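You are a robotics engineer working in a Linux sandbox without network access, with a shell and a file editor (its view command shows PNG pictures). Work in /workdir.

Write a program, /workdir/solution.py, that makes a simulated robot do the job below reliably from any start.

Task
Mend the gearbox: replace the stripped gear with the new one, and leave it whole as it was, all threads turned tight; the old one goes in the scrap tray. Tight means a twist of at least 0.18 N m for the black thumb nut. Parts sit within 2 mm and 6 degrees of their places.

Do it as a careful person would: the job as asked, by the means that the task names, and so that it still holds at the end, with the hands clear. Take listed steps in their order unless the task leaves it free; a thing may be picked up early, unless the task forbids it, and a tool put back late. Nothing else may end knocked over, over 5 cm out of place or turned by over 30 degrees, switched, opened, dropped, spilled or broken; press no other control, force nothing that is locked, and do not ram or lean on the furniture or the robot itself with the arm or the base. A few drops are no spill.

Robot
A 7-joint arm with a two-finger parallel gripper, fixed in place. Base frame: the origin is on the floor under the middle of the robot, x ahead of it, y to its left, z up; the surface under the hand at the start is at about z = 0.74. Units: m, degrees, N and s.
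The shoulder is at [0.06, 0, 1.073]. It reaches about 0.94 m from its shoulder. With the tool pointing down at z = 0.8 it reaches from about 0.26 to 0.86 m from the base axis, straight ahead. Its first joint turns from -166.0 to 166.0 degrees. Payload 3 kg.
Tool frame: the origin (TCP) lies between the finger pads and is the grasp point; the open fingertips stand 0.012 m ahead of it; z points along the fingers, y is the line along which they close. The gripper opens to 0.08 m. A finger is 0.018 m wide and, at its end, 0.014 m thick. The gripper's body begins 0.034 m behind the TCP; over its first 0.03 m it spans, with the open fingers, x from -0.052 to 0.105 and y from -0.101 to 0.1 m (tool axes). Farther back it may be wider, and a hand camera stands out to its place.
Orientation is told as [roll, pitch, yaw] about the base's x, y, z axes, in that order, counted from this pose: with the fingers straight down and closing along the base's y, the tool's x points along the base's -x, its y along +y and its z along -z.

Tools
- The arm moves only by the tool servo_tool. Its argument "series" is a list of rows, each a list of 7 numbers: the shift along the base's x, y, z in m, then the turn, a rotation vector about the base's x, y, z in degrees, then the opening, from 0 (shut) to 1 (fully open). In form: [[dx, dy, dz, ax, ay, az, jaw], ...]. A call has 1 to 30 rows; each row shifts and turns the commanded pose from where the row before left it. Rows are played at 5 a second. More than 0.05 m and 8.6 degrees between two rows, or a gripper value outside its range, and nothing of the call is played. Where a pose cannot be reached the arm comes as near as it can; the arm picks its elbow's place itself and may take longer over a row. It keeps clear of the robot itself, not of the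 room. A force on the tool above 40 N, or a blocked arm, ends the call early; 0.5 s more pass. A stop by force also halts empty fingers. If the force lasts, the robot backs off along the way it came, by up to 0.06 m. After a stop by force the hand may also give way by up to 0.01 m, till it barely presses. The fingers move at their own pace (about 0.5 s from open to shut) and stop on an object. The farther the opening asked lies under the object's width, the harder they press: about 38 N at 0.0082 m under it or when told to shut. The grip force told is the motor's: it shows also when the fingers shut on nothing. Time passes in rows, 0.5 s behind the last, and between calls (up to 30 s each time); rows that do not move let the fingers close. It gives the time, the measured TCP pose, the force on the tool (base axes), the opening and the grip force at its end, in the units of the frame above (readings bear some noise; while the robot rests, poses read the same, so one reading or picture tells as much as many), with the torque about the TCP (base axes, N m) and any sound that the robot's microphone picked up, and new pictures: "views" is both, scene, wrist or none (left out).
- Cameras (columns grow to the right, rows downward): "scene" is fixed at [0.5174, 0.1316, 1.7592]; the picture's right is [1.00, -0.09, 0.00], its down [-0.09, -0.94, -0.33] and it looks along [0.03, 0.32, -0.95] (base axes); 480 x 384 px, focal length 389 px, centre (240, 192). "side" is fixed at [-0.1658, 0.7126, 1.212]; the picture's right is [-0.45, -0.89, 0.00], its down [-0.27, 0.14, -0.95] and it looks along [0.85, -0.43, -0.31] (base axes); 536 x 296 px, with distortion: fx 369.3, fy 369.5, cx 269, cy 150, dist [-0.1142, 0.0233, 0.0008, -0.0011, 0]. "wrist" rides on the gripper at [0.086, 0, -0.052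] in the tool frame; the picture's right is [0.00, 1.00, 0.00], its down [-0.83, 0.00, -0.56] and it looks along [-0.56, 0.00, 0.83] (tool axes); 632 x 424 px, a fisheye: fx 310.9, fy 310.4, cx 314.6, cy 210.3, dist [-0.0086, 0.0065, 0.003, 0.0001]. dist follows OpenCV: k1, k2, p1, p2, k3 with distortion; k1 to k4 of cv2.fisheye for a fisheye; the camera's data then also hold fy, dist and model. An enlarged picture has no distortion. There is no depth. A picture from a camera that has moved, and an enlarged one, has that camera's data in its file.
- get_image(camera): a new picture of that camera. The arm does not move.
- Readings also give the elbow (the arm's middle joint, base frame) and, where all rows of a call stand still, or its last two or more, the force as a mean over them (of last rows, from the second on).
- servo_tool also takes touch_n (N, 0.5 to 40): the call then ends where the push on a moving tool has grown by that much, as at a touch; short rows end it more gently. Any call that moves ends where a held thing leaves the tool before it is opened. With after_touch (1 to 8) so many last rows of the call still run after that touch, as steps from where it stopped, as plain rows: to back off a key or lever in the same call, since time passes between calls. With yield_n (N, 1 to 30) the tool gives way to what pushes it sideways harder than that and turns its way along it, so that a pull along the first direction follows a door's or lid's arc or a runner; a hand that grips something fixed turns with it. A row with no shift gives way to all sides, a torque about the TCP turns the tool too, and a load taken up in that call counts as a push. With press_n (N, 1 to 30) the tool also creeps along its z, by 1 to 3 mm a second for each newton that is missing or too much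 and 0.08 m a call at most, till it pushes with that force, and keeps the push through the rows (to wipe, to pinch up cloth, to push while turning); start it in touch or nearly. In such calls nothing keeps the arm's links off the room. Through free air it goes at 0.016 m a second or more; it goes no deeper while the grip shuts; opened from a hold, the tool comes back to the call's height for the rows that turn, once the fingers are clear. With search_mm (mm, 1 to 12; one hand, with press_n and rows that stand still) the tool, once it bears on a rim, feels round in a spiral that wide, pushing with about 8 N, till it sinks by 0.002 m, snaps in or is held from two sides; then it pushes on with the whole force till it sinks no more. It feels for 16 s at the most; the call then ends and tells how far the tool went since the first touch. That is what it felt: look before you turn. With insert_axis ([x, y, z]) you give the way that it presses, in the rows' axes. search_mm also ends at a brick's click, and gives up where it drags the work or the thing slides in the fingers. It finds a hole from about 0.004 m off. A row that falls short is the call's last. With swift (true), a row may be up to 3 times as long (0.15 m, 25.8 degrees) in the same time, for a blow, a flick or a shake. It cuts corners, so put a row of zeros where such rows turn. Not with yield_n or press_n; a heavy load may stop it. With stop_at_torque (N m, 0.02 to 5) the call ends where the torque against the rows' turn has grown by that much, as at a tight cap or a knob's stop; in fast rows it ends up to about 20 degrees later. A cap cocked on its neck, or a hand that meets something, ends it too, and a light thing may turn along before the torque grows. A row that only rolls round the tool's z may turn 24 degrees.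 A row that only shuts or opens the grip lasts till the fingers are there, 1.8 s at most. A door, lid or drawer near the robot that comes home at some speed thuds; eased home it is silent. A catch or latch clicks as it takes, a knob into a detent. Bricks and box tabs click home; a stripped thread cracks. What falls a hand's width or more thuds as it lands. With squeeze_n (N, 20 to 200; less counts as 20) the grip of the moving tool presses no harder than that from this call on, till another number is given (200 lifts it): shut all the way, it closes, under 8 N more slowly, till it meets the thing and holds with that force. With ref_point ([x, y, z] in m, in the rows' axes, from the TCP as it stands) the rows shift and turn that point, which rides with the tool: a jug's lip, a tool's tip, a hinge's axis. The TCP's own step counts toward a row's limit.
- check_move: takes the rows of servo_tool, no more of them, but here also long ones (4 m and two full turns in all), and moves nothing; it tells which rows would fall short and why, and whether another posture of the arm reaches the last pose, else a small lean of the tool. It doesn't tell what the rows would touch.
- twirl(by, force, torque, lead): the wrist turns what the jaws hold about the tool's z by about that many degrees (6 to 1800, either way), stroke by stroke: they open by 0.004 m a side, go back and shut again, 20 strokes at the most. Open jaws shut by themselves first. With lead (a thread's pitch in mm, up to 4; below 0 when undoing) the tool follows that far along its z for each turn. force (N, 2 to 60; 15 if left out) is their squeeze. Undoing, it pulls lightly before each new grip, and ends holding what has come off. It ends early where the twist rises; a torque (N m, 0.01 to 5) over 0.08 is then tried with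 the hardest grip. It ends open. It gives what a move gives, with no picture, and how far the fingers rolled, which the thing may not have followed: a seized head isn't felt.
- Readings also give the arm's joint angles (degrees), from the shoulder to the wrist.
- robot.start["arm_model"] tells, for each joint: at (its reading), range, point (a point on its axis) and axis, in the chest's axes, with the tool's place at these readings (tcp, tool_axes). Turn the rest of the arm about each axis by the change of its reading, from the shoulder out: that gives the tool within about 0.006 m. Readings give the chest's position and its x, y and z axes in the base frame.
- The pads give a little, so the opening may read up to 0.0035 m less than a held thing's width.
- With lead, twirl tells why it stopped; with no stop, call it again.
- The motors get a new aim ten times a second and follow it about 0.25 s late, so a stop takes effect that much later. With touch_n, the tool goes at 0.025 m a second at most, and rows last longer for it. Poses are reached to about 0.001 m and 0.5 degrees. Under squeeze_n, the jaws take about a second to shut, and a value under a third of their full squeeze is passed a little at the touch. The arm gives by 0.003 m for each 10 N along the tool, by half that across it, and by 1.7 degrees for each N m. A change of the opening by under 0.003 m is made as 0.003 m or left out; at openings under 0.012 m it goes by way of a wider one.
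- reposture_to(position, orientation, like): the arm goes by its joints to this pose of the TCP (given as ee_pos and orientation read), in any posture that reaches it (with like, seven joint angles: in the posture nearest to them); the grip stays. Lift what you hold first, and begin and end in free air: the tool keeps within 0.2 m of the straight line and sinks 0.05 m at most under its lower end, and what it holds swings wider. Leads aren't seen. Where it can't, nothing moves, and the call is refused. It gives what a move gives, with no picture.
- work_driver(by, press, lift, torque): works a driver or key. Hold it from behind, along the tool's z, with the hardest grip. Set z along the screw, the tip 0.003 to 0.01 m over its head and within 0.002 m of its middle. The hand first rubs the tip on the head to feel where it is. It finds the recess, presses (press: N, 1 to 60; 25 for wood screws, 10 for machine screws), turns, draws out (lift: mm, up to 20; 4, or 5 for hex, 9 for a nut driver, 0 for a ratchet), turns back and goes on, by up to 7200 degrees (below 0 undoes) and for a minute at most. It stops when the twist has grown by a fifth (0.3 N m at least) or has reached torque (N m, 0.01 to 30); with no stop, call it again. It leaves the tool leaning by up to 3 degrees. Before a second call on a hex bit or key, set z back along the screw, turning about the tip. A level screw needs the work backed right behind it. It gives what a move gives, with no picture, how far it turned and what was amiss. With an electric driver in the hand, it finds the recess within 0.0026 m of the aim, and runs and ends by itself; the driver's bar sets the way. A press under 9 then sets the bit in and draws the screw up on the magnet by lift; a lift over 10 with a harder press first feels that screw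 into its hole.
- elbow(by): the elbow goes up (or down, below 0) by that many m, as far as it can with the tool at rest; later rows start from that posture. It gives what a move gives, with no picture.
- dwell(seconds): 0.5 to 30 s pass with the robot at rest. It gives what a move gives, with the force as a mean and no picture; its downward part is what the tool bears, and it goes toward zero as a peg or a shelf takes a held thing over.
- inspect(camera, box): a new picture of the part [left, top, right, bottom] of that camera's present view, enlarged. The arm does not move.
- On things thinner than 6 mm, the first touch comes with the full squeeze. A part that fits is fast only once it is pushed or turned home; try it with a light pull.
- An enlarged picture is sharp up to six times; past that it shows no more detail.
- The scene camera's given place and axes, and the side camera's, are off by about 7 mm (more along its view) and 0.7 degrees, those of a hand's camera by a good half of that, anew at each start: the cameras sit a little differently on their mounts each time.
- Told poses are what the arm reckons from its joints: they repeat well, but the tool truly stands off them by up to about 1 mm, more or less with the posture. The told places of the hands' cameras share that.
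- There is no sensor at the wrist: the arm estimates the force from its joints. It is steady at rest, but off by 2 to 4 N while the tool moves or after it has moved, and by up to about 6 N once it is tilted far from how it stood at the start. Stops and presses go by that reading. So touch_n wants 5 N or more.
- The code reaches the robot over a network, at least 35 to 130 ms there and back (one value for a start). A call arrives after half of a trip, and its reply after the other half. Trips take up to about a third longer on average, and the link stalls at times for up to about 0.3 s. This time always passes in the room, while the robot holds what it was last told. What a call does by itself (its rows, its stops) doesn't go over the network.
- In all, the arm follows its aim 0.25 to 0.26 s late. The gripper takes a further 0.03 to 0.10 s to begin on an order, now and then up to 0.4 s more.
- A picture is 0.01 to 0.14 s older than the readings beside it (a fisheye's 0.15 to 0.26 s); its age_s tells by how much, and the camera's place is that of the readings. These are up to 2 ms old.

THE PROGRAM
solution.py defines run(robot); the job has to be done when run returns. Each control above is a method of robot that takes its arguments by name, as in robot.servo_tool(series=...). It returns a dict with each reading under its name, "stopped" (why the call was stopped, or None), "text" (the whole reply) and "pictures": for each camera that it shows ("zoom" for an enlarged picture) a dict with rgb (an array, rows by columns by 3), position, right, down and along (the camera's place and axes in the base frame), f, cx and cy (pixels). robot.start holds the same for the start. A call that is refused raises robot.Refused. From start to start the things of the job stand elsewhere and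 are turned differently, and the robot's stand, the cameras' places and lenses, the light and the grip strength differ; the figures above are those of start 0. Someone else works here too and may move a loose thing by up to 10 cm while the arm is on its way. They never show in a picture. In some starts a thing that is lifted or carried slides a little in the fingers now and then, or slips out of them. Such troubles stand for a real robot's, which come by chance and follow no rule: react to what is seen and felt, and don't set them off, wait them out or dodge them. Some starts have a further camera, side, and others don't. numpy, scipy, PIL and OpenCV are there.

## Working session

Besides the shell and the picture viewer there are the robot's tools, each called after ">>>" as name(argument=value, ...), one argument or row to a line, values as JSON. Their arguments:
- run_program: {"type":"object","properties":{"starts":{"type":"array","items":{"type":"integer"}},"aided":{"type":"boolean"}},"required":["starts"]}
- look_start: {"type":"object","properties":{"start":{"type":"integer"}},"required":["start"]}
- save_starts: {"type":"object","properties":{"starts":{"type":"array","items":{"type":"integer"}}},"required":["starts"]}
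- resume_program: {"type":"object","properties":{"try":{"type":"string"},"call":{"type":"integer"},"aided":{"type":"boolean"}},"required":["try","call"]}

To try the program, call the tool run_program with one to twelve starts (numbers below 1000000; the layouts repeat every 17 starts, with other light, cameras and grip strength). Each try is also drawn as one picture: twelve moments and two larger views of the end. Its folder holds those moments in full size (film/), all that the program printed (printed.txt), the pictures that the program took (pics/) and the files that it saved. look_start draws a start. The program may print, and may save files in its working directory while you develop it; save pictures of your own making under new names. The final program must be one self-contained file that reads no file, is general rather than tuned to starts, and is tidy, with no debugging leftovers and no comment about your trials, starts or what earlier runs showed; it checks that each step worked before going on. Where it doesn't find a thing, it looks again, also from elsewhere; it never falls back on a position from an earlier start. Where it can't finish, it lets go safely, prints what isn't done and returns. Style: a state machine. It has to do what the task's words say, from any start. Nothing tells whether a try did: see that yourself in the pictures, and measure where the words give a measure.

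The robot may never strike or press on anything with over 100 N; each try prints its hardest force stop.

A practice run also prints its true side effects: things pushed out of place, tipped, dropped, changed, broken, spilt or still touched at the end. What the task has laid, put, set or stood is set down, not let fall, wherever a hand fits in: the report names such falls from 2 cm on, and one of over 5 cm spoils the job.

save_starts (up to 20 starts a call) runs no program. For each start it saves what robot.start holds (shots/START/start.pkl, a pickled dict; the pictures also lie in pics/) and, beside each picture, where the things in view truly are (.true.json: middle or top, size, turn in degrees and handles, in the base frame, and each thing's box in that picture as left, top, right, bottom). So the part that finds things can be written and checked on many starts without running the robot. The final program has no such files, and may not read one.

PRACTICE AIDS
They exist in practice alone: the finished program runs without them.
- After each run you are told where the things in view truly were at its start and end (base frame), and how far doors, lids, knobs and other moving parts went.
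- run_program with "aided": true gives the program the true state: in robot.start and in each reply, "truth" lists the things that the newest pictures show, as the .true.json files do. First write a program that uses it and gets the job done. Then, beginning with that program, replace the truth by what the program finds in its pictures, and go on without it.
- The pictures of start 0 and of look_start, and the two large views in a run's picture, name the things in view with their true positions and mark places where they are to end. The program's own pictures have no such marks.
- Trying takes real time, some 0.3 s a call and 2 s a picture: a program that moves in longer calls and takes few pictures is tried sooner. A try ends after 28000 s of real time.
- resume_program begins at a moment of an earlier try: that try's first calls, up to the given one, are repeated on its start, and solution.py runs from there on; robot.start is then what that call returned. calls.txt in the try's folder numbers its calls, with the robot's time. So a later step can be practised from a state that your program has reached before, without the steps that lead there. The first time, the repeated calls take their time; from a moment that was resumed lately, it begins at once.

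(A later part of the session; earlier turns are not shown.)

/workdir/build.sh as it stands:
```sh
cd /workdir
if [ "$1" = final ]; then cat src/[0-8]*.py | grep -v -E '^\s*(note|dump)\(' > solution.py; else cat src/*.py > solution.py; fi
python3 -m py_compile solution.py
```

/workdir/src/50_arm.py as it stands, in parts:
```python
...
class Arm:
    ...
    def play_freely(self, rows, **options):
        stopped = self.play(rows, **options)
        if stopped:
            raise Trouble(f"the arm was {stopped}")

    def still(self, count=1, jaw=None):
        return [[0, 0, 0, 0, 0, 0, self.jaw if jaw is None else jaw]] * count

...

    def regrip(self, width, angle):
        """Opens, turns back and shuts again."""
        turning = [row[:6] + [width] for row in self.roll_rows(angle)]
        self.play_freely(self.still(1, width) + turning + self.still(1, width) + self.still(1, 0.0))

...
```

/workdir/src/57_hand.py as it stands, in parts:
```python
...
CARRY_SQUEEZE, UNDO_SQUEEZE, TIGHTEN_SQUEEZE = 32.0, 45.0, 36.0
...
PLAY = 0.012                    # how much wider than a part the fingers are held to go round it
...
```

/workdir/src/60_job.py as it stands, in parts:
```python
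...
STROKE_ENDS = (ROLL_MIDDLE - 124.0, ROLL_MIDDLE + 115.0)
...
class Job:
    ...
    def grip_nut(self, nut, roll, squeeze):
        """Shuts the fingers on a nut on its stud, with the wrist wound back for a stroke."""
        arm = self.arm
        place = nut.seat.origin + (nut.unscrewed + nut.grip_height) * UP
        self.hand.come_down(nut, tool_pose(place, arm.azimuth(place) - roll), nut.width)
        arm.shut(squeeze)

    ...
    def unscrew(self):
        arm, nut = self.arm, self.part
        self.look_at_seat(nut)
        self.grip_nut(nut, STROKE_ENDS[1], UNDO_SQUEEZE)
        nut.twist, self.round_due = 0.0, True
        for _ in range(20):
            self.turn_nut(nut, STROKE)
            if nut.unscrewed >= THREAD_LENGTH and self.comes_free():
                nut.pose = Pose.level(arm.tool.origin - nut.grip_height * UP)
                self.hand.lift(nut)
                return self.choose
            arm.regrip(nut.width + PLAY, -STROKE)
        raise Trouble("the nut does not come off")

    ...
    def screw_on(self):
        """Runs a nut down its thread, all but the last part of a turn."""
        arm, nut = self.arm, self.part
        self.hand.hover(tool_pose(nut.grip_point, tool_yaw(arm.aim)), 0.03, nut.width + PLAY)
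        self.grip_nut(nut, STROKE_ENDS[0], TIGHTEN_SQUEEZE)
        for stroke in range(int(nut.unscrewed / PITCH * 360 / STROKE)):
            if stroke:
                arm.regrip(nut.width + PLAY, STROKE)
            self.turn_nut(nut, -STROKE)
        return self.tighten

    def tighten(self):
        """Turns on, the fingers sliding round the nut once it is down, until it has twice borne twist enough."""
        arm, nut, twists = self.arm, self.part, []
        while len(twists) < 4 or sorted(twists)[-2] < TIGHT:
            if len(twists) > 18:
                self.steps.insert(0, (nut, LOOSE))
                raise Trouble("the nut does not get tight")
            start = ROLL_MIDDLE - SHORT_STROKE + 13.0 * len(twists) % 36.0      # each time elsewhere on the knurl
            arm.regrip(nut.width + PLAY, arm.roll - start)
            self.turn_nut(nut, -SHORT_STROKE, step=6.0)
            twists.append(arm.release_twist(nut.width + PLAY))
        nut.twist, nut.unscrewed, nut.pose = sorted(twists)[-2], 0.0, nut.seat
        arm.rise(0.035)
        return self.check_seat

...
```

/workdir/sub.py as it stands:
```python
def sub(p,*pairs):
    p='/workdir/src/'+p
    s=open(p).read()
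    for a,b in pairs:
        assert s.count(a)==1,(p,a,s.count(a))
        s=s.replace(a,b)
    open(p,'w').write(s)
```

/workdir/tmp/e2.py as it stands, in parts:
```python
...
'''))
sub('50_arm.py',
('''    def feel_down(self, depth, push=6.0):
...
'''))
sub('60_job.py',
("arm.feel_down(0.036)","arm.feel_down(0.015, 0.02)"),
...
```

```bash
cd /workdir && cat src/57_hand.py && cat src/90_dev.py
```

```text
# ---------------------------------------------------------------------------------- handling parts

CARRY_SQUEEZE, UNDO_SQUEEZE, TIGHTEN_SQUEEZE = 32.0, 45.0, 36.0
CARRY_HEIGHT = 0.035            # over the bare bench: above any loose part, wherever it may have got to
PLAY = 0.012                    # how much wider than a part the fingers are held to go round it
VIEW_GAP = 0.032                # and how much wider to keep them out of its picture
LEANS = steps(45.0, 3.0)
RESTING_LEANS = np.arange(-27.0, 58.0, 3.0)
MOST_TILT = 10.0                # of a part in the fingers that is to be fitted


def off_centre(grip):
    """Grips a little beside or short of one, for tight places, each with a cost."""
    for shift in np.array(list(product((0, -6, 6), (0, -4, 4), (0, -3, -6, -9)))):
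        yield Pose(grip(shift * MM), grip.axes), 0.1 * float(shift @ shift)


class Hand:
    """Takes, carries and leaves parts, and plans the poses for that."""

    def __init__(self, arm, site):
        self.arm, self.site = arm, site
        self.part = self.held = None    # the carried part, and its pose in the tool's frame
        self.span = 0.0                 # its width between the fingers
        self.proper = False             # whether it is held in the way that it is fitted
        self.misses = []                # grips that have failed since a part was last lifted
        self.drags = 0                  # and how often it has been dragged since

    @property
    def pose(self):
        return self.arm.tool @ self.held

    @property
    def tilt(self):
        return 180.0 - self.held.tilt

    @property
    def work_yaw(self):
        """The tool's yaw along the gearbox."""
        box = self.site.box
        return nearer_way(box.yaw, self.arm.azimuth(box.origin) - ROLL_MIDDLE)

    # taking and leaving

    def check_width(self, part, span):
        if abs(self.arm.opening - span) > (0.005 if part.place == ASTRAY else 0.003):
            raise Trouble(f"the fingers do not hold the {part.name}")

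    def check_hold(self):
        self.check_width(self.part, self.span)

    def come_down(self, part, grip, span):
        """Brings the open fingers down round a part, from where they hover over it."""
        arm = self.arm
        above = Pose([*grip.origin[:2], arm.aim.origin[2]], grip.axes)
        arm.move(above, rest=2, jaw=span + PLAY)
        arm.settle(above, 0.8 * MM)
        if arm.feel_down(arm.tool.origin[2] - grip.origin[2], push=8.0):
            if arm.tool.origin[2] > grip.origin[2] + (0.006 if part.place == ASTRAY else 0.003):
                raise Trouble(f"the fingers met something over the {part.name}")
            arm.rise(1.0 * MM)

    def take(self, part, grip, span):
        self.come_down(part, grip, span)
        self.arm.shut(CARRY_SQUEEZE)
        self.check_width(part, span)
        self.lift(part)

    def lift(self, part):
        """Raises the part between the shut fingers, which have squared it up, clear of what it stands on."""
        arm = self.arm
        seen = arm.tool.inverse() @ part.pose
        axis, side = unit(seen.axes[:, 2] * [1, 0, 1]), np.copysign(1.0, seen.axes[1, 1]) * NORTH
        by_faces = abs(seen.axes[1, 2]) > 0.7
        axes = seen.axes if by_faces else np.column_stack([np.cross(side, axis), side, axis])
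        self.held = Pose(seen(part.centre) * [1, 0, 1] - axes @ part.centre, axes)
        self.part, self.span, self.proper = part, arm.opening, part.place != ASTRAY
        self.misses, self.drags = [], 0
        rise = self.site.box.origin[2] + part.pin_top * MM + 0.006 - part.pose.origin[2]
        if part.place != SEATED:
            rise = self.site.terrain(without=part).lift_needed(part.pose(part.hull), 0.02)
        part.place = HELD
        note("PICK", part.name)
        arm.rise(max(rise, 0.003), step=0.006)
        self.check_hold()

    def should_drag(self, part, grip, span):
        """Whether a part lies low, and in a place that is too tight for a grip."""
        crowding = self.site.terrain(without=part).crowding(grip(finger_points(span + PLAY)))
        lies_low = self.site.bench.local(part.pose(part.hull))[:, 2].min() < 0.016
        return lies_low and self.drags < 2 + len(self.misses) // 2 and crowding > (1.0 if self.misses else 15.0)

    def drag(self, part):
        """Draws a part towards the open bench, with the lowest edge of the shut fingertips pressed on its top."""
        arm, terrain, hull = self.arm, self.site.terrain(without=part), part.pose(part.hull)
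        self.drags += 1
        ahead = np.reshape([0.01, 0.02, 0.03, 0.05, 0.08], (-1, 1, 1))
        way = max(map(heading, range(0, 360, 30)),
                  key=lambda way: np.minimum(terrain.room_at(hull + ahead * way), 0.04).mean())
        top = np.append(part.middle[:2], hull[:, 2].max())
        poses = [tool_pose(top, yaw, lean) @ Pose([0.008 * np.sign(lean), 0, -FINGERTIP])
                 for yaw, lean in product(arm.yaws_at(top), LEANS)]
        pose, _ = self.roomiest([(pose, -PLAY, 0.0) for pose in poses], terrain)
        self.hover(pose, 0.015, jaw=0.0)
        if arm.feel_down(arm.tool.origin[2] - pose.origin[2], top[2] - part.middle[2]):
            arm.rise(-2.0 * MM)
            arm.play([[*0.003 * way, 0, 0, 0, 0]] * 13, touch_n=15.0)
        note("drag", way, arm.force)
        arm.rise(0.03)

    def release(self, place):
        """Notes that the carried part is no longer in the hand."""
        self.part.place, self.part.pose = place, self.pose
        self.part = self.held = None
        note("DROP")

    def let_go(self, place):
        self.release(place)
        self.arm.open(self.span + PLAY)
        self.arm.rise(0.035)

    # going places

    def route(self, goal, terrain):
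        """The corners of a way that keeps a carried part over the bare bench, where that is no long way round."""
        arm = self.arm
        ends = [arm.aim.origin, goal.origin]
        if self.part is None:
            return ends
        hull = self.held(self.part.hull[::2]) @ arm.aim.axes.T
        corners = self.site.box(grid(EAST, steps(0.15, 0.15), NORTH, np.array([-0.095, 0.095])))
        corners[:, 2] = np.mean(ends, 0)[2]

        def cost(way):
            length = length_along(way)[-1]
            points = spread_along(way, int(length / 0.01) + 1)
            beyond = np.maximum(arm.distance(points) - max(0.76, *arm.distance(np.array(ends))), 0)
            return length * np.mean(1.0 + 100.0 * terrain.tops_near(points[:, None] + hull).max(1) + 200.0 * beyond)

        ways = [[ends[0], *vias, ends[1]] for count in (0, 1, 2) for vias in permutations(corners, count)]
        return min(ways, key=cost)

    def drawn_in(self, pose, terrain):
        """A pose shifted so far that it is within the arm's reach, and that the hand keeps off the walls."""
        arm = self.arm
        pose = pose.shifted(-arm.overreach(pose) * heading(arm.azimuth(pose.origin)))
        for _ in range(20):
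            if not terrain.near_wall(arm.underside(pose, FULL_OPENING)):
                break
            pose = pose.shifted(0.01 * heading(bearing(self.site.box.origin - pose.origin)))
        return pose

    def travel(self, goal, jaw=None):
        """Goes to a pose as low as is safe, rising over what stands on the way."""
        arm, terrain = self.arm, self.site.terrain()
        way = self.route(goal, terrain)
        path = arm.line_to(goal, int(np.ceil(length_along(way)[-1] / 0.02)))
        path = [Pose(origin, pose.axes) for origin, pose in zip(spread_along(way, len(path)), path)]
        path = [arm.aim] + [self.drawn_in(pose, terrain) for pose in path]
        heights = np.array([pose.origin[2] + max(0.0, self.lift_needed(pose, terrain, jaw)) for pose in path])
        index = np.arange(len(path))
        heights = np.max(heights - 0.025 * np.maximum(np.abs(index[:, None] - index) - 1, 0), 1)
        poses, last = [], arm.aim
        for pose in [Pose([*low.origin[:2], z], low.axes) for low, z in zip(path, heights)] + [goal]:
            count = int(np.ceil(np.linalg.norm(pose.origin - last.origin) / 0.035 - 1e-6))
            between = np.linspace(last.origin, pose.origin, count + 1)[1:-1]
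            poses += [Pose(origin, last.axes) for origin in between] + [pose]
            last = pose
        arm.follow(poses, rest=2, jaw=jaw)

    def lift_needed(self, pose, terrain, jaw=None):
        carried = [] if self.part is None else [(pose @ self.held)(self.part.hull)]
        points = np.concatenate([self.arm.underside(pose, max(self.arm.opening, jaw or 0.0))] + carried)
        return terrain.lift_needed(points, CARRY_HEIGHT)

    def hover(self, pose, height, jaw=None):
        """Goes to at least a height over a pose, clear of what stands there."""
        height = max(height, self.lift_needed(pose, self.site.terrain(), jaw))
        self.travel(pose.shifted(height * UP), jaw)

    # choosing poses

    def roomiest(self, options, terrain):
        """Of (pose, span, cost) for the tool, the one within reach that leaves the hand most room."""
        arm, work_yaw = self.arm, self.work_yaw

        def plain_cost(option):
            pose, _, cost = option
            lean = 180.0 - pose.tilt
            cost += 25.0 * sum(apart(pose.origin, miss.origin) < 0.02 and np.sum(pose.axes * miss.axes) > 2.9
                               for miss in self.misses)
            return (cost + 3000.0 * arm.overreach(pose) + 0.3 * lean + 0.003 * abs(wrap(tool_yaw(pose) - work_yaw))
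                    + 100.0 * (abs(arm.roll_at(pose) - ROLL_MIDDLE) > ROLL_SWING - max(0.0, lean - 15.0)))

        best, least = None, np.inf
        for cost, (pose, span, _) in sorted(zip(map(plain_cost, options), options), key=lambda pair: pair[0]):
            if cost >= least:
                break
            cost += terrain.crowding(np.concatenate([arm.underside(pose, span + PLAY), pose(finger_points(span))]))
            if cost < least:
                best, least = (pose, span), cost
        if best is None or arm.overreach(best[0]) > 0.012:
            raise Trouble("the place is out of reach")
        note("plan", self.site.box.local(best[0].origin), "roll", arm.roll_at(best[0]), "lean", 180 - best[0].tilt, "span", best[1], "over", arm.overreach(best[0]), "crowd", terrain.crowding(arm.underside(best[0], best[1] + PLAY)), "cost", float(least))
        return best

    def proper_grip(self, part):
        """The pose and span for taking a part that stands on the bench; far out, the fingers have to lean."""
        yaws = self.arm.yaws_at(part.pose.origin) if part.is_round else [part.pose.yaw, part.pose.yaw + 180]
        options = []
        for lean, yaw in product(LEANS, yaws):
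            tip = FINGERTIP * np.cos(np.radians(lean)) + 0.009 * np.sin(np.radians(abs(lean)))
            pose = tool_pose(part.pose.origin + (part.grip_height - FINGERTIP + tip) * UP, yaw, lean)
            pose = pose.shifted(-0.008 * pose.axes[:, 2] * [1, 1, 0])
            options += [(pose.shifted(aside * MM * heading(yaw)), part.width,
                         6.0 * (abs(lean) > MOST_TILT) + 3.2 * abs(aside)) for aside in (0, -4, 4)]
        return self.roomiest(options, self.site.terrain(without=part))

    def righting_grip(self, part):
        """The pose and span for taking a part as it lies, such that the hand can then turn it upright."""
        square_to = part.pose.axes[:, 2 if part.is_round else 0]
        yaws = [bearing(square_to), bearing(square_to) + 180, *self.arm.yaws_at(part.middle)]
        yaws = [yaw for yaw in yaws if abs(heading(yaw + 90) @ square_to) < (0.15 if part.is_round else 0.01)]
        bodies, options = part.shape.smooth.bodies, []
        for body, yaw, lean in product(bodies, yaws, LEANS[::2]):
            span = 2 * (body.radius + body.stretch[1]) * MM
            axes = turn(np.outer(RESTING_LEANS - lean, heading(yaw + 90))) @ part.pose.axes
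            unrighted = np.min(part.unrighted(tilt_of(axes)) + 0.3 * np.abs(RESTING_LEANS))
            central = tool_pose(part.pose((body.low + body.high) / 2 * MM * UP), yaw, lean)
            for pose, cost in off_centre(central):
                levels = part.pose.local(pose(finger_points(span)))[:, 2] / MM
                if all(other.radius <= body.radius or levels.min() > other.high + 1 or levels.max() < other.low - 1
                       for other in bodies):
                    options.append((pose, span, cost + unrighted))
        if part.shape in (NUT, SPACER) and abs(part.pose.tilt - 90.0) < 12.0:
            options += [(pose, part.shape.height, cost + 70.0) for side in (-90, 90)
                        for pose, cost in off_centre(tool_pose(part.middle, bearing(square_to) + side))]
        return self.roomiest(options, self.site.terrain(without=part))

    def resting_pose(self, point, yaws, terrain, upright):
        """The tool's pose that has the carried part touch a floor at a point; if asked, as upright as can be."""
        hull, options = self.held(self.part.hull), []
        for lean, yaw in product(RESTING_LEANS, yaws):
            pose = tool_pose(point, yaw, lean)
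            lowest = pose(hull)[:, 2].min()
            fall = max(0.0, lowest - self.arm.underside(pose, self.span)[:, 2].min() + 1.0 * MM)
            foot = [*(pose @ self.held)(self.part.centre)[:2], lowest - fall]
            cost = upright * self.part.unrighted((pose @ self.held).tilt) + (1500.0 if fall < 0.012 else 9000.0) * fall
            options.append((pose.shifted(point - foot), self.span, cost))
        return self.roomiest(options, terrain)[0]

    def fitting_pose(self, point):
        """The tool's pose that has the carried part upright at a point, and turned as on its seat."""
        axes = tool_pose(point, self.work_yaw).axes
        if self.tilt > 2.0 or not self.part.is_round:
            axes = turn(unit(np.cross(axes @ self.held.axes[:, 2], UP)) * self.tilt) @ axes
        if not self.part.is_round:
            axes = turn([0, 0, wrap(self.part.seat.yaw - Pose(axes=axes @ self.held.axes).yaw)]) @ axes
        return Pose(point - axes @ self.held.origin, axes)

    def free_spot(self, terrain):
        """A place on the bench, near the gearbox, with room round the carried part and for an upright hand over it."""
        part, bench = self.part, self.site.bench
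        local = level_shifts(0.3, 0.01)
        spots = bench(local)
        spine = np.linspace(-1, 1, 9)[:, None] * part.bulk.stretch[0] * MM * bench.axes[:, 0]
        room = terrain.room_at(spots[:, None] + spine).min(1) - part.size[1] / 2
        cost = (np.linalg.norm(spots - part.seat.origin, axis=1) + np.linalg.norm(spots - self.pose.origin, axis=1) / 2
                + 10.0 * np.maximum((0.04 if self.proper else 0.07) - room, 0)
                + 10.0 * np.maximum(0.12 - PLATE_BODY.gap(local / MM) * MM, 0)
                + 10.0 * np.maximum(np.abs(self.arm.distance(spots) - 0.57) - 0.15, 0))
        if self.proper and self.tilt > MOST_TILT:
            cost[np.linalg.norm(spots - part.pose.origin, axis=1) < 0.08] += 0.3
        best = [k for k in np.argsort(cost) if room[k] >= 0.012][:300]
        if not best:
            raise Trouble("there is no room on the bench")
        options = [(tool_pose(spots[k] + part.grip_height * UP, yaw), part.width, 50.0 * cost[k])
                   for k in best for yaw in self.parking_yaws(spots[k])[::2]]
        return self.roomiest(options, terrain)[0].origin - part.grip_height * UP

    def parking_yaws(self, spot):
        return self.arm.yaws_at(spot) if self.part.is_round else [self.work_yaw]

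# ---- development only
import pickle as _pickle, time as _time
np.set_printoptions(suppress=True, linewidth=200, precision=4)
_log = open('log.txt' if '__file__' in globals() and __file__.endswith('solution.py') else '/dev/null', 'w', buffering=1)
def lp(*a): print(*a, file=_log)
_state = dict(held=None, drops=0)
INJECT, MOST_DROPS, SEED, ONLY = 0.0, 4, 1, ()
def note(*a):
    if a[0] == 'PICK': _state['held'] = a[1]
    if a[0] == 'DROP': _state['held'] = None
    if a[0] == 'STATE': _state['state'] = a[1]
    lp('   #', *[round(x, 3) if isinstance(x, float) else x for x in a])
_truth = [None]
class Logged:
    def __init__(s, r):
        s._r = r; s.start = r.start; s.Refused = r.Refused; s.n = 0; s.opening = 0.08; s.rng = np.random.default_rng(int(abs(sum(r.start['joint angles'])) * 1000) + SEED)
    def __getattr__(s, name):
        def f(**k):
            slip = False
            if INJECT and name == 'servo_tool' and _state['held'] and (not ONLY or _state['held'] in ONLY) and 'touch_n' not in k and _state['drops'] < MOST_DROPS:
                rows = np.array(k['series']); moving = np.flatnonzero(np.linalg.norm(rows[:, :3], axis=1) > 0.003)
                hit = moving[s.rng.random(len(moving)) < INJECT]
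                if len(hit):
                    slip = True; _state['drops'] += 1
                    rows = rows[:min(hit[0] + 2, 29)]; rows[min(hit[0], len(rows) - 1):, 6] = min(1.0, s.opening / 0.08 + 0.3)
                    k = dict(k, series=rows.tolist())
            try:
                r = getattr(s._r, name)(**k)
                if slip:
                    s._r.servo_tool(series=[[0, 0, 0.03, 0, 0, 0, rows[-1, 6]]] * 1, views='none')
                    r = dict(s._r.servo_tool(series=[[0, 0, 0, 0, 0, 0, 0]], views='none'))
                    r['stopped'] = 'stopped in row 1: the held thing left the tool (injected)'; r['text'] += '\n' + r['stopped']
                s.opening = r.get('opening', s.opening)
            except s.Refused as e:
                lp('REFUSED', name, k, e); raise
            s.n += 1
            if r.get('truth'): _truth[:] = [r['truth']]
            o = {a: b for a, b in k.items() if a not in ('series', 'views')}
            if 'series' in k: o['n'] = len(k['series'])
            if 'ee_pos' in r:
                j = r['joint angles']
                extra = [l for l in r['text'].split('\n') if not l.startswith(('clock', 'ee_pos', 'orientation', 'wrist_force', 'mean force', 'moment', 'opening', 'grasp_force', 'joint angles', 'elbow', 'chest', 'stops so far', 'joints allow'))]
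                lp(s.n, name[:5], o, r['clock'], r['ee_pos'], r['orientation'], 'F', r.get('mean force') or r['wrist_force'], 'Mz', r['moment'][2], 'w', r['opening'], r['grasp_force'], 'j', int(j[0]), int(j[2]), int(j[6]), 'e%.2f' % r['elbow'][2], ' | '.join(extra).replace('the force on the tool changed by as much as was asked; the commanded pose now lies on the row', 'TOUCH@').split('@')[0][:200])
            else: lp(s.n, name, o)
            return r
        return f
_run = run
def run(robot):
    _run(Logged(robot))
_dumps = [0]
def dump(kind, **k):
    _dumps[0] += 1
    def plain(x):
        if isinstance(x, Pose): return ('Pose', x.origin, x.axes)
        if isinstance(x, Prism): return ('Prism', x.radius, x.low, x.high, x.x, x.y, x.stretch)
        if isinstance(x, Fit): return ('Fit', plain(x.pose), x.quality)
        if isinstance(x, View): return ('View', x.lens, cv2.imencode('.png', x.rgb)[1], plain(x.camera))
        if isinstance(x, Chart): return ('Chart', plain(x.frame), x.tints.astype(np.float16), x.seen)
        if isinstance(x, (list, tuple)): return [plain(y) for y in x]
        return x
    k['truth'] = _truth[0]
    lp('   @ dump', _dumps[0], kind)
    with open('d%03d_%s.pkl' % (_dumps[0], kind), 'wb') as f: _pickle.dump({a: plain(b) for a, b in k.items()}, f)
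```

```bash
cd /workdir && ls -t tmp/*.py | head -8 && cat tmp/exp13.py 2>/dev/null | head -60; cat tmp/exp12.py | head -60; cat tmp/verify3.py; cat tmp/restore.py; ls runs | tail -20
```

```text
tmp/exp12.py
tmp/exp11.py
tmp/restore.py
tmp/t41.py
tmp/t40.py
tmp/verify3.py
tmp/exp10.py
tmp/exp9.py

def nut_state(robot, c):
    for cam in ('wrist', 'scene'):
        for t in robot.get_image(camera=cam).get('truth') or []:
            if 'nut' in t['name'] and apart(t['centre'], c) < 0.01:
                return t['yaw'], t['centre']
def run(robot):
    robot = Logged(robot)
    st = dict(robot.start); st['arm_model'] = _model
    st['pictures'] = robot.get_image(camera='wrist')['pictures']; robot.start = st
    arm = Arm(robot); arm.jaw = 0.0
    c = arm.tool.origin.copy(); W = 0.0375
    print('at', c, 'nut', nut_state(robot, c))
    for k in range(18):
        start = ROLL_MIDDLE - SHORT_STROKE + 13.0 * k % 36.0
        arm.regrip(W, arm.roll - start); arm.shut(45.0 if k < 9 else 200.0)
        arm.play_freely(arm.roll_rows(-SHORT_STROKE, 0.0, step=6.0))
        w = arm.opening; f = arm.force; g = arm.reading['grasp_force']
        t = arm.release_twist(W)
        print(k, g, 'twist %.2f' % t, nut_state(robot, c)[0])
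    arm.rise(0.05)

def nut_yaw(robot, c):
    for cam in ('wrist', 'scene'):
        for t in robot.get_image(camera=cam).get('truth') or []:
            if 'nut' in t['name'] and apart(t['centre'], c) < 0.01:
                return t['yaw']
def run(robot):
    robot = Logged(robot)
    job = Job(robot); job.run()
    if job.steps: return
    arm = job.arm
    for nut in job.site.nuts[::-1]:
        c, W = nut.seat.origin, nut.width + PLAY
        job.hand.hover(tool_pose(nut.grip_point, tool_yaw(arm.aim)), 0.03, W)
        job.grip_nut(nut, -20.0, 200.0); left = nut_yaw(robot, c); g = arm.reading['grasp_force']
        arm.play_freely(arm.roll_rows(52.0, step=4.0)); arm.open(W)
        out = []
        for k in range(14):
            arm.shut(200.0)
            arm.play_freely(arm.roll_rows(-4.0, step=2.0))
            t = arm.release_twist(W)
            out.append((wrap(left - nut_yaw(robot, c)), t))
        a = np.array(out); moved = np.append(True, np.diff(a[:, 0]) >= 2)
        a = a[moved]
        best = min(((np.sum((a[:, 1] - 0.017 * np.maximum(a[:, 0] - s, 0)) ** 2), s) for s in np.arange(-60, 10, 0.5)))
        print('VERIFY', nut.name, 'grip', g, 'left %.0f deg past seat = %.2f Nm |' % (-best[1], -0.017 * best[1]), ' '.join('%.0f(%.2f)' % o for o in out))
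        arm.rise(0.035)
    job.withdraw()

def restore(robot, box, yaw, mount, done, places):
    robot = Logged(robot)
    st = dict(robot.start); st['arm_model'] = _model
    st['pictures'] = robot.get_image(camera='wrist')['pictures']; robot.start = st
    job = Job(robot); site = job.site
    job.arm.mount = np.array(mount); site.set_gearbox(Pose.level(box, yaw))
    for part in site.things:
        if part.name in places:
            part.place, xy = places[part.name]
            part.pose = Pose.level([*xy, site.bench.origin[2]], yaw)
        elif part is site.new: part.place = SEATED
    job.steps = job.steps[done:]
    job.round_due = True
    job.find_gearbox = job.survey; site.furniture = np.zeros((len(Chart.AXIS),) * 2, bool)
    return job
048_start1014
048_start2001
048_start2005
048_start2006
048_start2009
049_start1003
050_start3000
050_start3001
050_start3002
050_start3003
050_start3004
050_start3005
050_start3006
050_start3007
050_start3008
050_start3009
050_start3010
050_start3011
051_start3007
052_start3007
```

```bash
cd /workdir && cat runs/050_start3007/calls.txt | cut -c1-200 | sed -n 1,200p; cat runs/050_start3007/printed.txt
```

```text
1 0.1 s get_image
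2 0.2 s inspect
3 1.5 s servo_tool
4 5.5 s reposture_to
5 8.2 s servo_tool
6 8.3 s inspect
7 11.3 s servo_tool
8 11.3 s inspect
9 14.9 s servo_tool
10 14.9 s inspect
11 20.2 s servo_tool
12 20.2 s inspect
13 23.9 s servo_tool
14 24.0 s inspect
15 26.1 s servo_tool
16 26.1 s inspect
17 27.9 s servo_tool
18 32.7 s servo_tool
19 33.8 s servo_tool
20 34.8 s servo_tool
21 38.2 s servo_tool
22 38.2 s get_image
23 40.3 s servo_tool
24 40.3 s get_image
25 45.8 s servo_tool
26 45.9 s inspect
27 50.8 s servo_tool
28 54.7 s servo_tool
29 55.7 s servo_tool
30 58.3 s servo_tool
31 62.4 s servo_tool
32 65.0 s servo_tool
33 69.0 s servo_tool
34 71.6 s servo_tool
35 76.0 s servo_tool
36 78.5 s servo_tool
37 82.3 s servo_tool
38 84.9 s servo_tool
39 88.9 s servo_tool
40 91.5 s servo_tool
41 95.9 s servo_tool
42 98.4 s servo_tool
43 102.5 s servo_tool
44 105.0 s servo_tool
45 109.2 s servo_tool
46 111.8 s servo_tool
47 116.4 s servo_tool
48 119.0 s servo_tool
49 120.1 s servo_tool
50 121.9 s servo_tool
51 122.7 s servo_tool
52 127.8 s servo_tool
53 132.4 s servo_tool
54 133.4 s servo_tool
55 134.7 s servo_tool
56 135.9 s elbow
57 140.5 s servo_tool
58 140.6 s inspect
59 145.7 s servo_tool
60 149.6 s servo_tool
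61 150.6 s servo_tool
62 153.2 s servo_tool
63 157.6 s servo_tool
64 160.2 s servo_tool
65 164.6 s servo_tool
66 167.1 s servo_tool
67 171.1 s servo_tool
68 173.7 s servo_tool
69 177.9 s servo_tool
70 180.4 s servo_tool
71 184.8 s servo_tool
72 187.6 s servo_tool
73 191.9 s servo_tool
74 194.5 s servo_tool
75 198.8 s servo_tool
76 201.4 s servo_tool
77 205.3 s servo_tool
78 207.9 s servo_tool
79 211.9 s servo_tool
80 214.5 s servo_tool
81 215.7 s servo_tool
82 217.4 s servo_tool
83 218.4 s servo_tool
84 223.3 s servo_tool
85 227.5 s servo_tool
86 228.3 s servo_tool
87 229.6 s servo_tool
88 230.7 s elbow
89 234.7 s servo_tool
90 234.8 s inspect
91 236.3 s servo_tool
92 240.3 s servo_tool
93 241.7 s servo_tool
94 243.2 s servo_tool
95 247.8 s servo_tool
96 252.2 s servo_tool
97 253.2 s servo_tool
98 254.5 s servo_tool
99 258.7 s servo_tool
100 258.8 s inspect
101 260.6 s servo_tool
102 264.6 s servo_tool
103 265.9 s servo_tool
104 268.1 s servo_tool
105 273.6 s servo_tool
106 278.5 s servo_tool
107 279.4 s servo_tool
108 280.8 s servo_tool
109 285.2 s servo_tool
110 285.3 s inspect
111 286.9 s servo_tool
112 287.9 s servo_tool
113 291.9 s servo_tool
114 293.2 s servo_tool
115 294.6 s servo_tool
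116 299.5 s servo_tool
117 304.3 s servo_tool
118 305.2 s servo_tool
119 306.6 s servo_tool
120 310.8 s servo_tool
121 310.9 s inspect
122 313.2 s servo_tool
123 314.1 s servo_tool
124 318.1 s servo_tool
125 319.2 s servo_tool
126 321.4 s servo_tool
127 326.3 s servo_tool
128 326.3 s inspect
129 329.6 s servo_tool
130 334.1 s servo_tool
131 335.0 s servo_tool
132 336.4 s servo_tool
133 339.0 s servo_tool
134 339.1 s inspect
135 339.3 s inspect
136 344.9 s servo_tool
137 345.0 s inspect
138 349.2 s servo_tool
139 350.3 s servo_tool
140 353.7 s servo_tool
141 355.7 s servo_tool
142 357.5 s servo_tool
143 362.5 s servo_tool
144 362.6 s inspect
145 364.2 s servo_tool
146 365.6 s servo_tool
147 366.5 s servo_tool
148 367.5 s servo_tool
149 371.9 s servo_tool
150 372.9 s servo_tool
151 374.2 s servo_tool
152 375.4 s servo_tool
153 375.5 s inspect
154 380.6 s servo_tool
155 380.7 s inspect
156 384.7 s servo_tool
157 385.9 s servo_tool
158 389.6 s servo_tool
159 390.8 s servo_tool
160 392.6 s servo_tool
161 396.6 s servo_tool
162 396.6 s inspect
163 397.6 s servo_tool
164 399.0 s servo_tool
165 399.9 s servo_tool
166 401.5 s servo_tool
167 403.5 s servo_tool
168 403.6 s inspect
169 404.5 s servo_tool
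170 405.9 s servo_tool
171 407.8 s servo_tool
172 410.3 s servo_tool
173 411.5 s servo_tool
174 412.9 s servo_tool
175 414.0 s servo_tool
176 414.1 s inspect
177 415.1 s servo_tool
178 419.5 s servo_tool
179 419.6 s get_image
180 423.5 s servo_tool
181 423.5 s get_image
182 429.3 s servo_tool
183 429.4 s inspect
184 434.8 s servo_tool
185 434.9 s inspect
186 440.1 s servo_tool
187 440.1 s inspect
188 469.4 s elbow
189 475.4 s servo_tool
190 475.5 s inspect
191 477.6 s servo_tool
192 478.6 s servo_tool
193 479.8 s servo_tool
194 480.7 s servo_tool
195 485.3 s servo_tool
196 485.4 s get_image
197 489.3 s servo_tool
198 489.4 s get_image
199 496.4 s servo_tool
200 496.4 s inspect
Setback in fetch: the double gear is not where it was
The gearbox is mended: the new gear is in, and the stripped one is in the tray.
The left thumb nut is tight: it bears 0.35 N m.
The right thumb nut is tight: it bears 0.30 N m.
```

```bash
cd /workdir && PYTHONPATH=.:$PYTHONPATH python3 - <<'E'
from sub import sub
sub('57_hand.py', ("CARRY_SQUEEZE, UNDO_SQUEEZE, TIGHTEN_SQUEEZE = 32.0, 45.0, 36.0", "CARRY_SQUEEZE, TURN_SQUEEZE, HARD_SQUEEZE = 32.0, 36.0, 45.0"))
sub('60_job.py', ("self.grip_nut(nut, STROKE_ENDS[1], UNDO_SQUEEZE)", "self.grip_nut(nut, STROKE_ENDS[1], HARD_SQUEEZE)"),
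 ("self.grip_nut(nut, STROKE_ENDS[0], TIGHTEN_SQUEEZE)", "self.grip_nut(nut, STROKE_ENDS[0], TURN_SQUEEZE)"),
 ("            arm.regrip(nut.width + PLAY, arm.roll - start)\n", "            arm.regrip(nut.width + PLAY, arm.roll - start, squeeze_n=TURN_SQUEEZE if len(twists) < 5 else HARD_SQUEEZE)\n"))
sub('50_arm.py', ("def regrip(self, width, angle):", "def regrip(self, width, angle, **options):"),
 ("self.play_freely(self.still(1, width) + turning + self.still(1, width) + self.still(1, 0.0))", "self.play_freely(self.still(1, width) + turning + self.still(1, width) + self.still(1, 0.0), **options)"))
E
grep -n "SQUEEZE" src/*.py; sh build.sh; awk 'length>120' src/5*.py src/6*.py | grep -v note
```

```text
src/57_hand.py:5:CARRY_SQUEEZE, TURN_SQUEEZE, HARD_SQUEEZE = 32.0, 36.0, 45.0
src/57_hand.py:67:        self.arm.shut(CARRY_SQUEEZE)
src/60_job.py:258:        self.grip_nut(nut, STROKE_ENDS[1], HARD_SQUEEZE)
src/60_job.py:432:        self.grip_nut(nut, STROKE_ENDS[0], TURN_SQUEEZE)
src/60_job.py:447:            arm.regrip(nut.width + PLAY, arm.roll - start, squeeze_n=TURN_SQUEEZE if len(twists) < 5 else HARD_SQUEEZE)
        dump("look", view=view, shape=part.name, guess=part.pose, fit=fit, screens=screens, tool=self.arm.tool, box=site.box)
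        dump("examine", views=views, wood=site.chart.wood, shape=part.name, spot=spot, reach=reach, pile=pile, fit=fit, box=site.box, screens=site.screens(part), others=[(o.name, o.place, o.pose) for o in site.others(part)])
```

>>> run_program(
  starts=[3007,3005],
)

```text
start 3007: the program ran to its end; ended at 906 s after 386 calls; force stops 0; side effects: none; picture: runs/053_start3007/film.png
truly, at the start (base frame, m): new gear middle [0.221, 0.67, 0.75], turned 9.0 degrees; double gear middle [0.008, 0.74, 0.774], turned 0.0 degrees; input pinion middle [-0.026, 0.74, 0.774], turned 0.0 degrees; gearbox top plate middle [0.013, 0.74, 0.794], turned 0.0 degrees; black thumb nut middle [-0.055, 0.74, 0.805], turned 0.0 degrees; black thumb nut middle [0.081, 0.74, 0.805], turned 0.0 degrees; stripped gear middle [0.043, 0.74, 0.77], turned 0.0 degrees; scrap tray top [0.198, 0.81, 0.744], turned 0.0 degrees
truly, at the end (base frame, m): new gear middle [0.043, 0.74, 0.77], turned 1.0 degrees; double gear middle [0.007, 0.74, 0.774], turned 0.0 degrees; input pinion middle [-0.026, 0.74, 0.774], turned 0.0 degrees; gearbox top plate middle [0.013, 0.74, 0.794], turned 0.0 degrees; black thumb nut middle [-0.055, 0.74, 0.805], turned 107.0 degrees; black thumb nut middle [0.081, 0.74, 0.805], turned 134.0 degrees; stripped gear middle [0.198, 0.807, 0.754], turned -80.0 degrees; scrap tray top [0.198, 0.81, 0.744], turned 0.0 degrees; long side board middle [-0.297, 0.635, 0.761], turned 0.0 degrees
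The gearbox is mended: the new gear is in, and the stripped one is in the tray.
The left thumb nut is tight: it bears 0.22 N m.
The right thumb nut is tight: it bears 0.27 N m.

start 3005: the program ran to its end; ended at 1090 s after 420 calls; force stops 0; side effects: none; picture: runs/053_start3005/film.png
truly, at the start (base frame, m): new gear middle [0.804, -0.117, 0.75], turned -91.0 degrees; double gear middle [0.69, -0.208, 0.774], turned -90.0 degrees; input pinion middle [0.69, -0.174, 0.774], turned -90.0 degrees; gearbox top plate middle [0.69, -0.213, 0.794], turned -90.0 degrees; black thumb nut middle [0.69, -0.145, 0.805], turned -90.0 degrees; black thumb nut middle [0.69, -0.281, 0.805], turned -90.0 degrees; stripped gear middle [0.69, -0.242, 0.77], turned -90.0 degrees; scrap tray top [0.76, -0.397, 0.744], turned -90.0 degrees; long side board middle [0.585, 0.098, 0.761], turned -90.0 degrees
truly, at the end (base frame, m): new gear middle [0.69, -0.242, 0.77], turned 33.0 degrees; double gear middle [0.69, -0.207, 0.774], turned -90.0 degrees; input pinion middle [0.69, -0.174, 0.774], turned -90.0 degrees; gearbox top plate middle [0.69, -0.213, 0.794], turned -90.0 degrees; black thumb nut middle [0.69, -0.145, 0.805], turned 45.0 degrees; black thumb nut middle [0.69, -0.281, 0.805], turned 59.0 degrees; stripped gear middle [0.758, -0.396, 0.754], turned -175.0 degrees; scrap tray top [0.76, -0.398, 0.744], turned -90.0 degrees; long side board middle [0.585, 0.098, 0.761], turned -90.0 degrees; long side board middle [0.629, 0.098, 0.761], turned -90.0 degrees; mudguard middle [0.685, 0.103, 0.756], turned -90.0 degrees; mudguard middle [0.743, 0.103, 0.756], turned -90.0 degrees; canopy hoop middle [0.845, -0.029, 0.763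], turned -90.0 degrees; canopy hoop middle [0.845, 0.015, 0.763], turned -90.0 degrees
Setback in park: the arm was stopped in row 7: the held thing left the tool
Setback in fetch: the spacer is not where it was
Setback in park: the arm was stopped in row 7: the held thing left the tool
The gearbox is mended: the new gear is in, and the stripped one is in the tray.
The left thumb nut is tight: it bears 0.22 N m.
The right thumb nut is tight: it bears 0.32 N m.
```

```bash
cd /workdir && for s in 3007 3005; do echo == $s; grep -E "# (twist|STATE (tighten|screw_on|go_over)|fit gap|seat check|SETBACK)" runs/053_start$s/log.txt | cut -c1-110 | tr '\n' ';' | sed 's/   # //g; s/STATE/\nSTATE/g'; echo; done
```

```text
== 3007
fit gap 0.327 [ 0.  -1.9  1. ];seat check True [0.5125 0.4077 1.0996];fit gap 0.835 [ 2.  -1.3  1.9];seat check True [1.3473 0.1843 1.5881];fit gap 0.471 [ 0.2 -1.   1.5];seat check True [0.6669 0.026  0.9025];fit gap -0.504 [ 1.  -2.4  6. ];seat check True [0.4405 0.3098 0.0161];fit gap 0.366 [-0.4 -1.9  0.9];seat check True [ 0.042  -0.1033  0.0327];
STATE screw_on right thumb nut;
STATE tighten right thumb nut;twist 0.22 0.059;twist 0.18 0.059;twist 0.06 -0.235;twist 0.35 0.294;twist 0.26 0.059;twist 0.19 0.059;twist 0.26 0.059;twist 0.27 0.177;seat check True [0.5162 0.1793 0.395 ];fit gap 0.4 [ 1.1 -1.9  2.2];seat check True [0.11   0.4254 0.3749];
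STATE screw_on left thumb nut;
STATE tighten left thumb nut;twist 0.12 0.059;twist 0.13 0.0;twist 0.42 0.294;twist 0.17 0.059;twist -0.01 0.118;twist 0.43 0.0;seat check True [0.504  0.6624 0.435 ];
STATE go_over_nuts [];
STATE screw_on right thumb nut;
STATE tighten right thumb nut;twist 0.12 0.059;twist 0.27 0.059;twist 0.21 0.059;twist 0.09 0.059;twist 0.33 0.235;twist 0.2 0.059;twist 0.25 0.059;twist 0.19 0.353;seat check True [0.5596 0.0765 0.5204];
STATE screw_on left thumb nut;
STATE tighten left thumb nut;twist 0.31 0.0;twist 0.05 0.0;twist 0.21 0.235;twist 0.26 0.059;twist 0.13 0.059;twist 0.33 0.353;seat check True [0.4679 0.7393 0.265 ];
== 3005
SETBACK the arm was stopped in row 7: the held thing left the tool;fit gap -0.177 [ 0.3 -0.3  3.6];seat check True [0.1259 0.1405 0.3469];SETBACK the spacer is not where it was;fit gap 0.141 [1.  0.  3.3];seat check True [-0.0126 -1.97    1.5395];fit gap -0.053 [-1.1  1.   2.3];seat check True [0.1921 0.1673 0.2277];SETBACK the arm was stopped in row 7: the held thing left the tool;fit gap -0.208 [ 0.7 -0.5  2.5];seat check True [ 0.322  -0.2796 -0.1952];fit gap 0.506 [-0.4  1.2  2.4];seat check True [ 0.0361  0.3664 -0.1193];
STATE screw_on right thumb nut;
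STATE tighten right thumb nut;twist 0.41 0.353;twist 0.34 0.294;twist 0.2 0.059;twist 0.5 0.353;seat check True [-0.2549  0.3443  0.262 ];fit gap -0.173 [1.1 0.5 3.7];seat check True [-0.2184  0.2761  0.0272];
STATE screw_on left thumb nut;
STATE tighten left thumb nut;twist 0.29 0.118;twist 0.52 0.353;twist 0.11 -0.0;twist 0.15 0.059;seat check True [-0.5459  0.0397  0.1908];
STATE go_over_nuts [];
STATE screw_on right thumb nut;
STATE tighten right thumb nut;twist 0.23 0.059;twist 0.5 0.294;twist 0.34 0.294;twist 0.18 0.353;seat check True [-0.0073 -0.0518  0.0625];
STATE screw_on left thumb nut;
STATE tighten left thumb nut;twist 0.19 0.118;twist 0.38 0.059;twist 0.22 0.353;twist 0.06 0.0;seat check True [-0.3134  0.2422 -0.0112];
```

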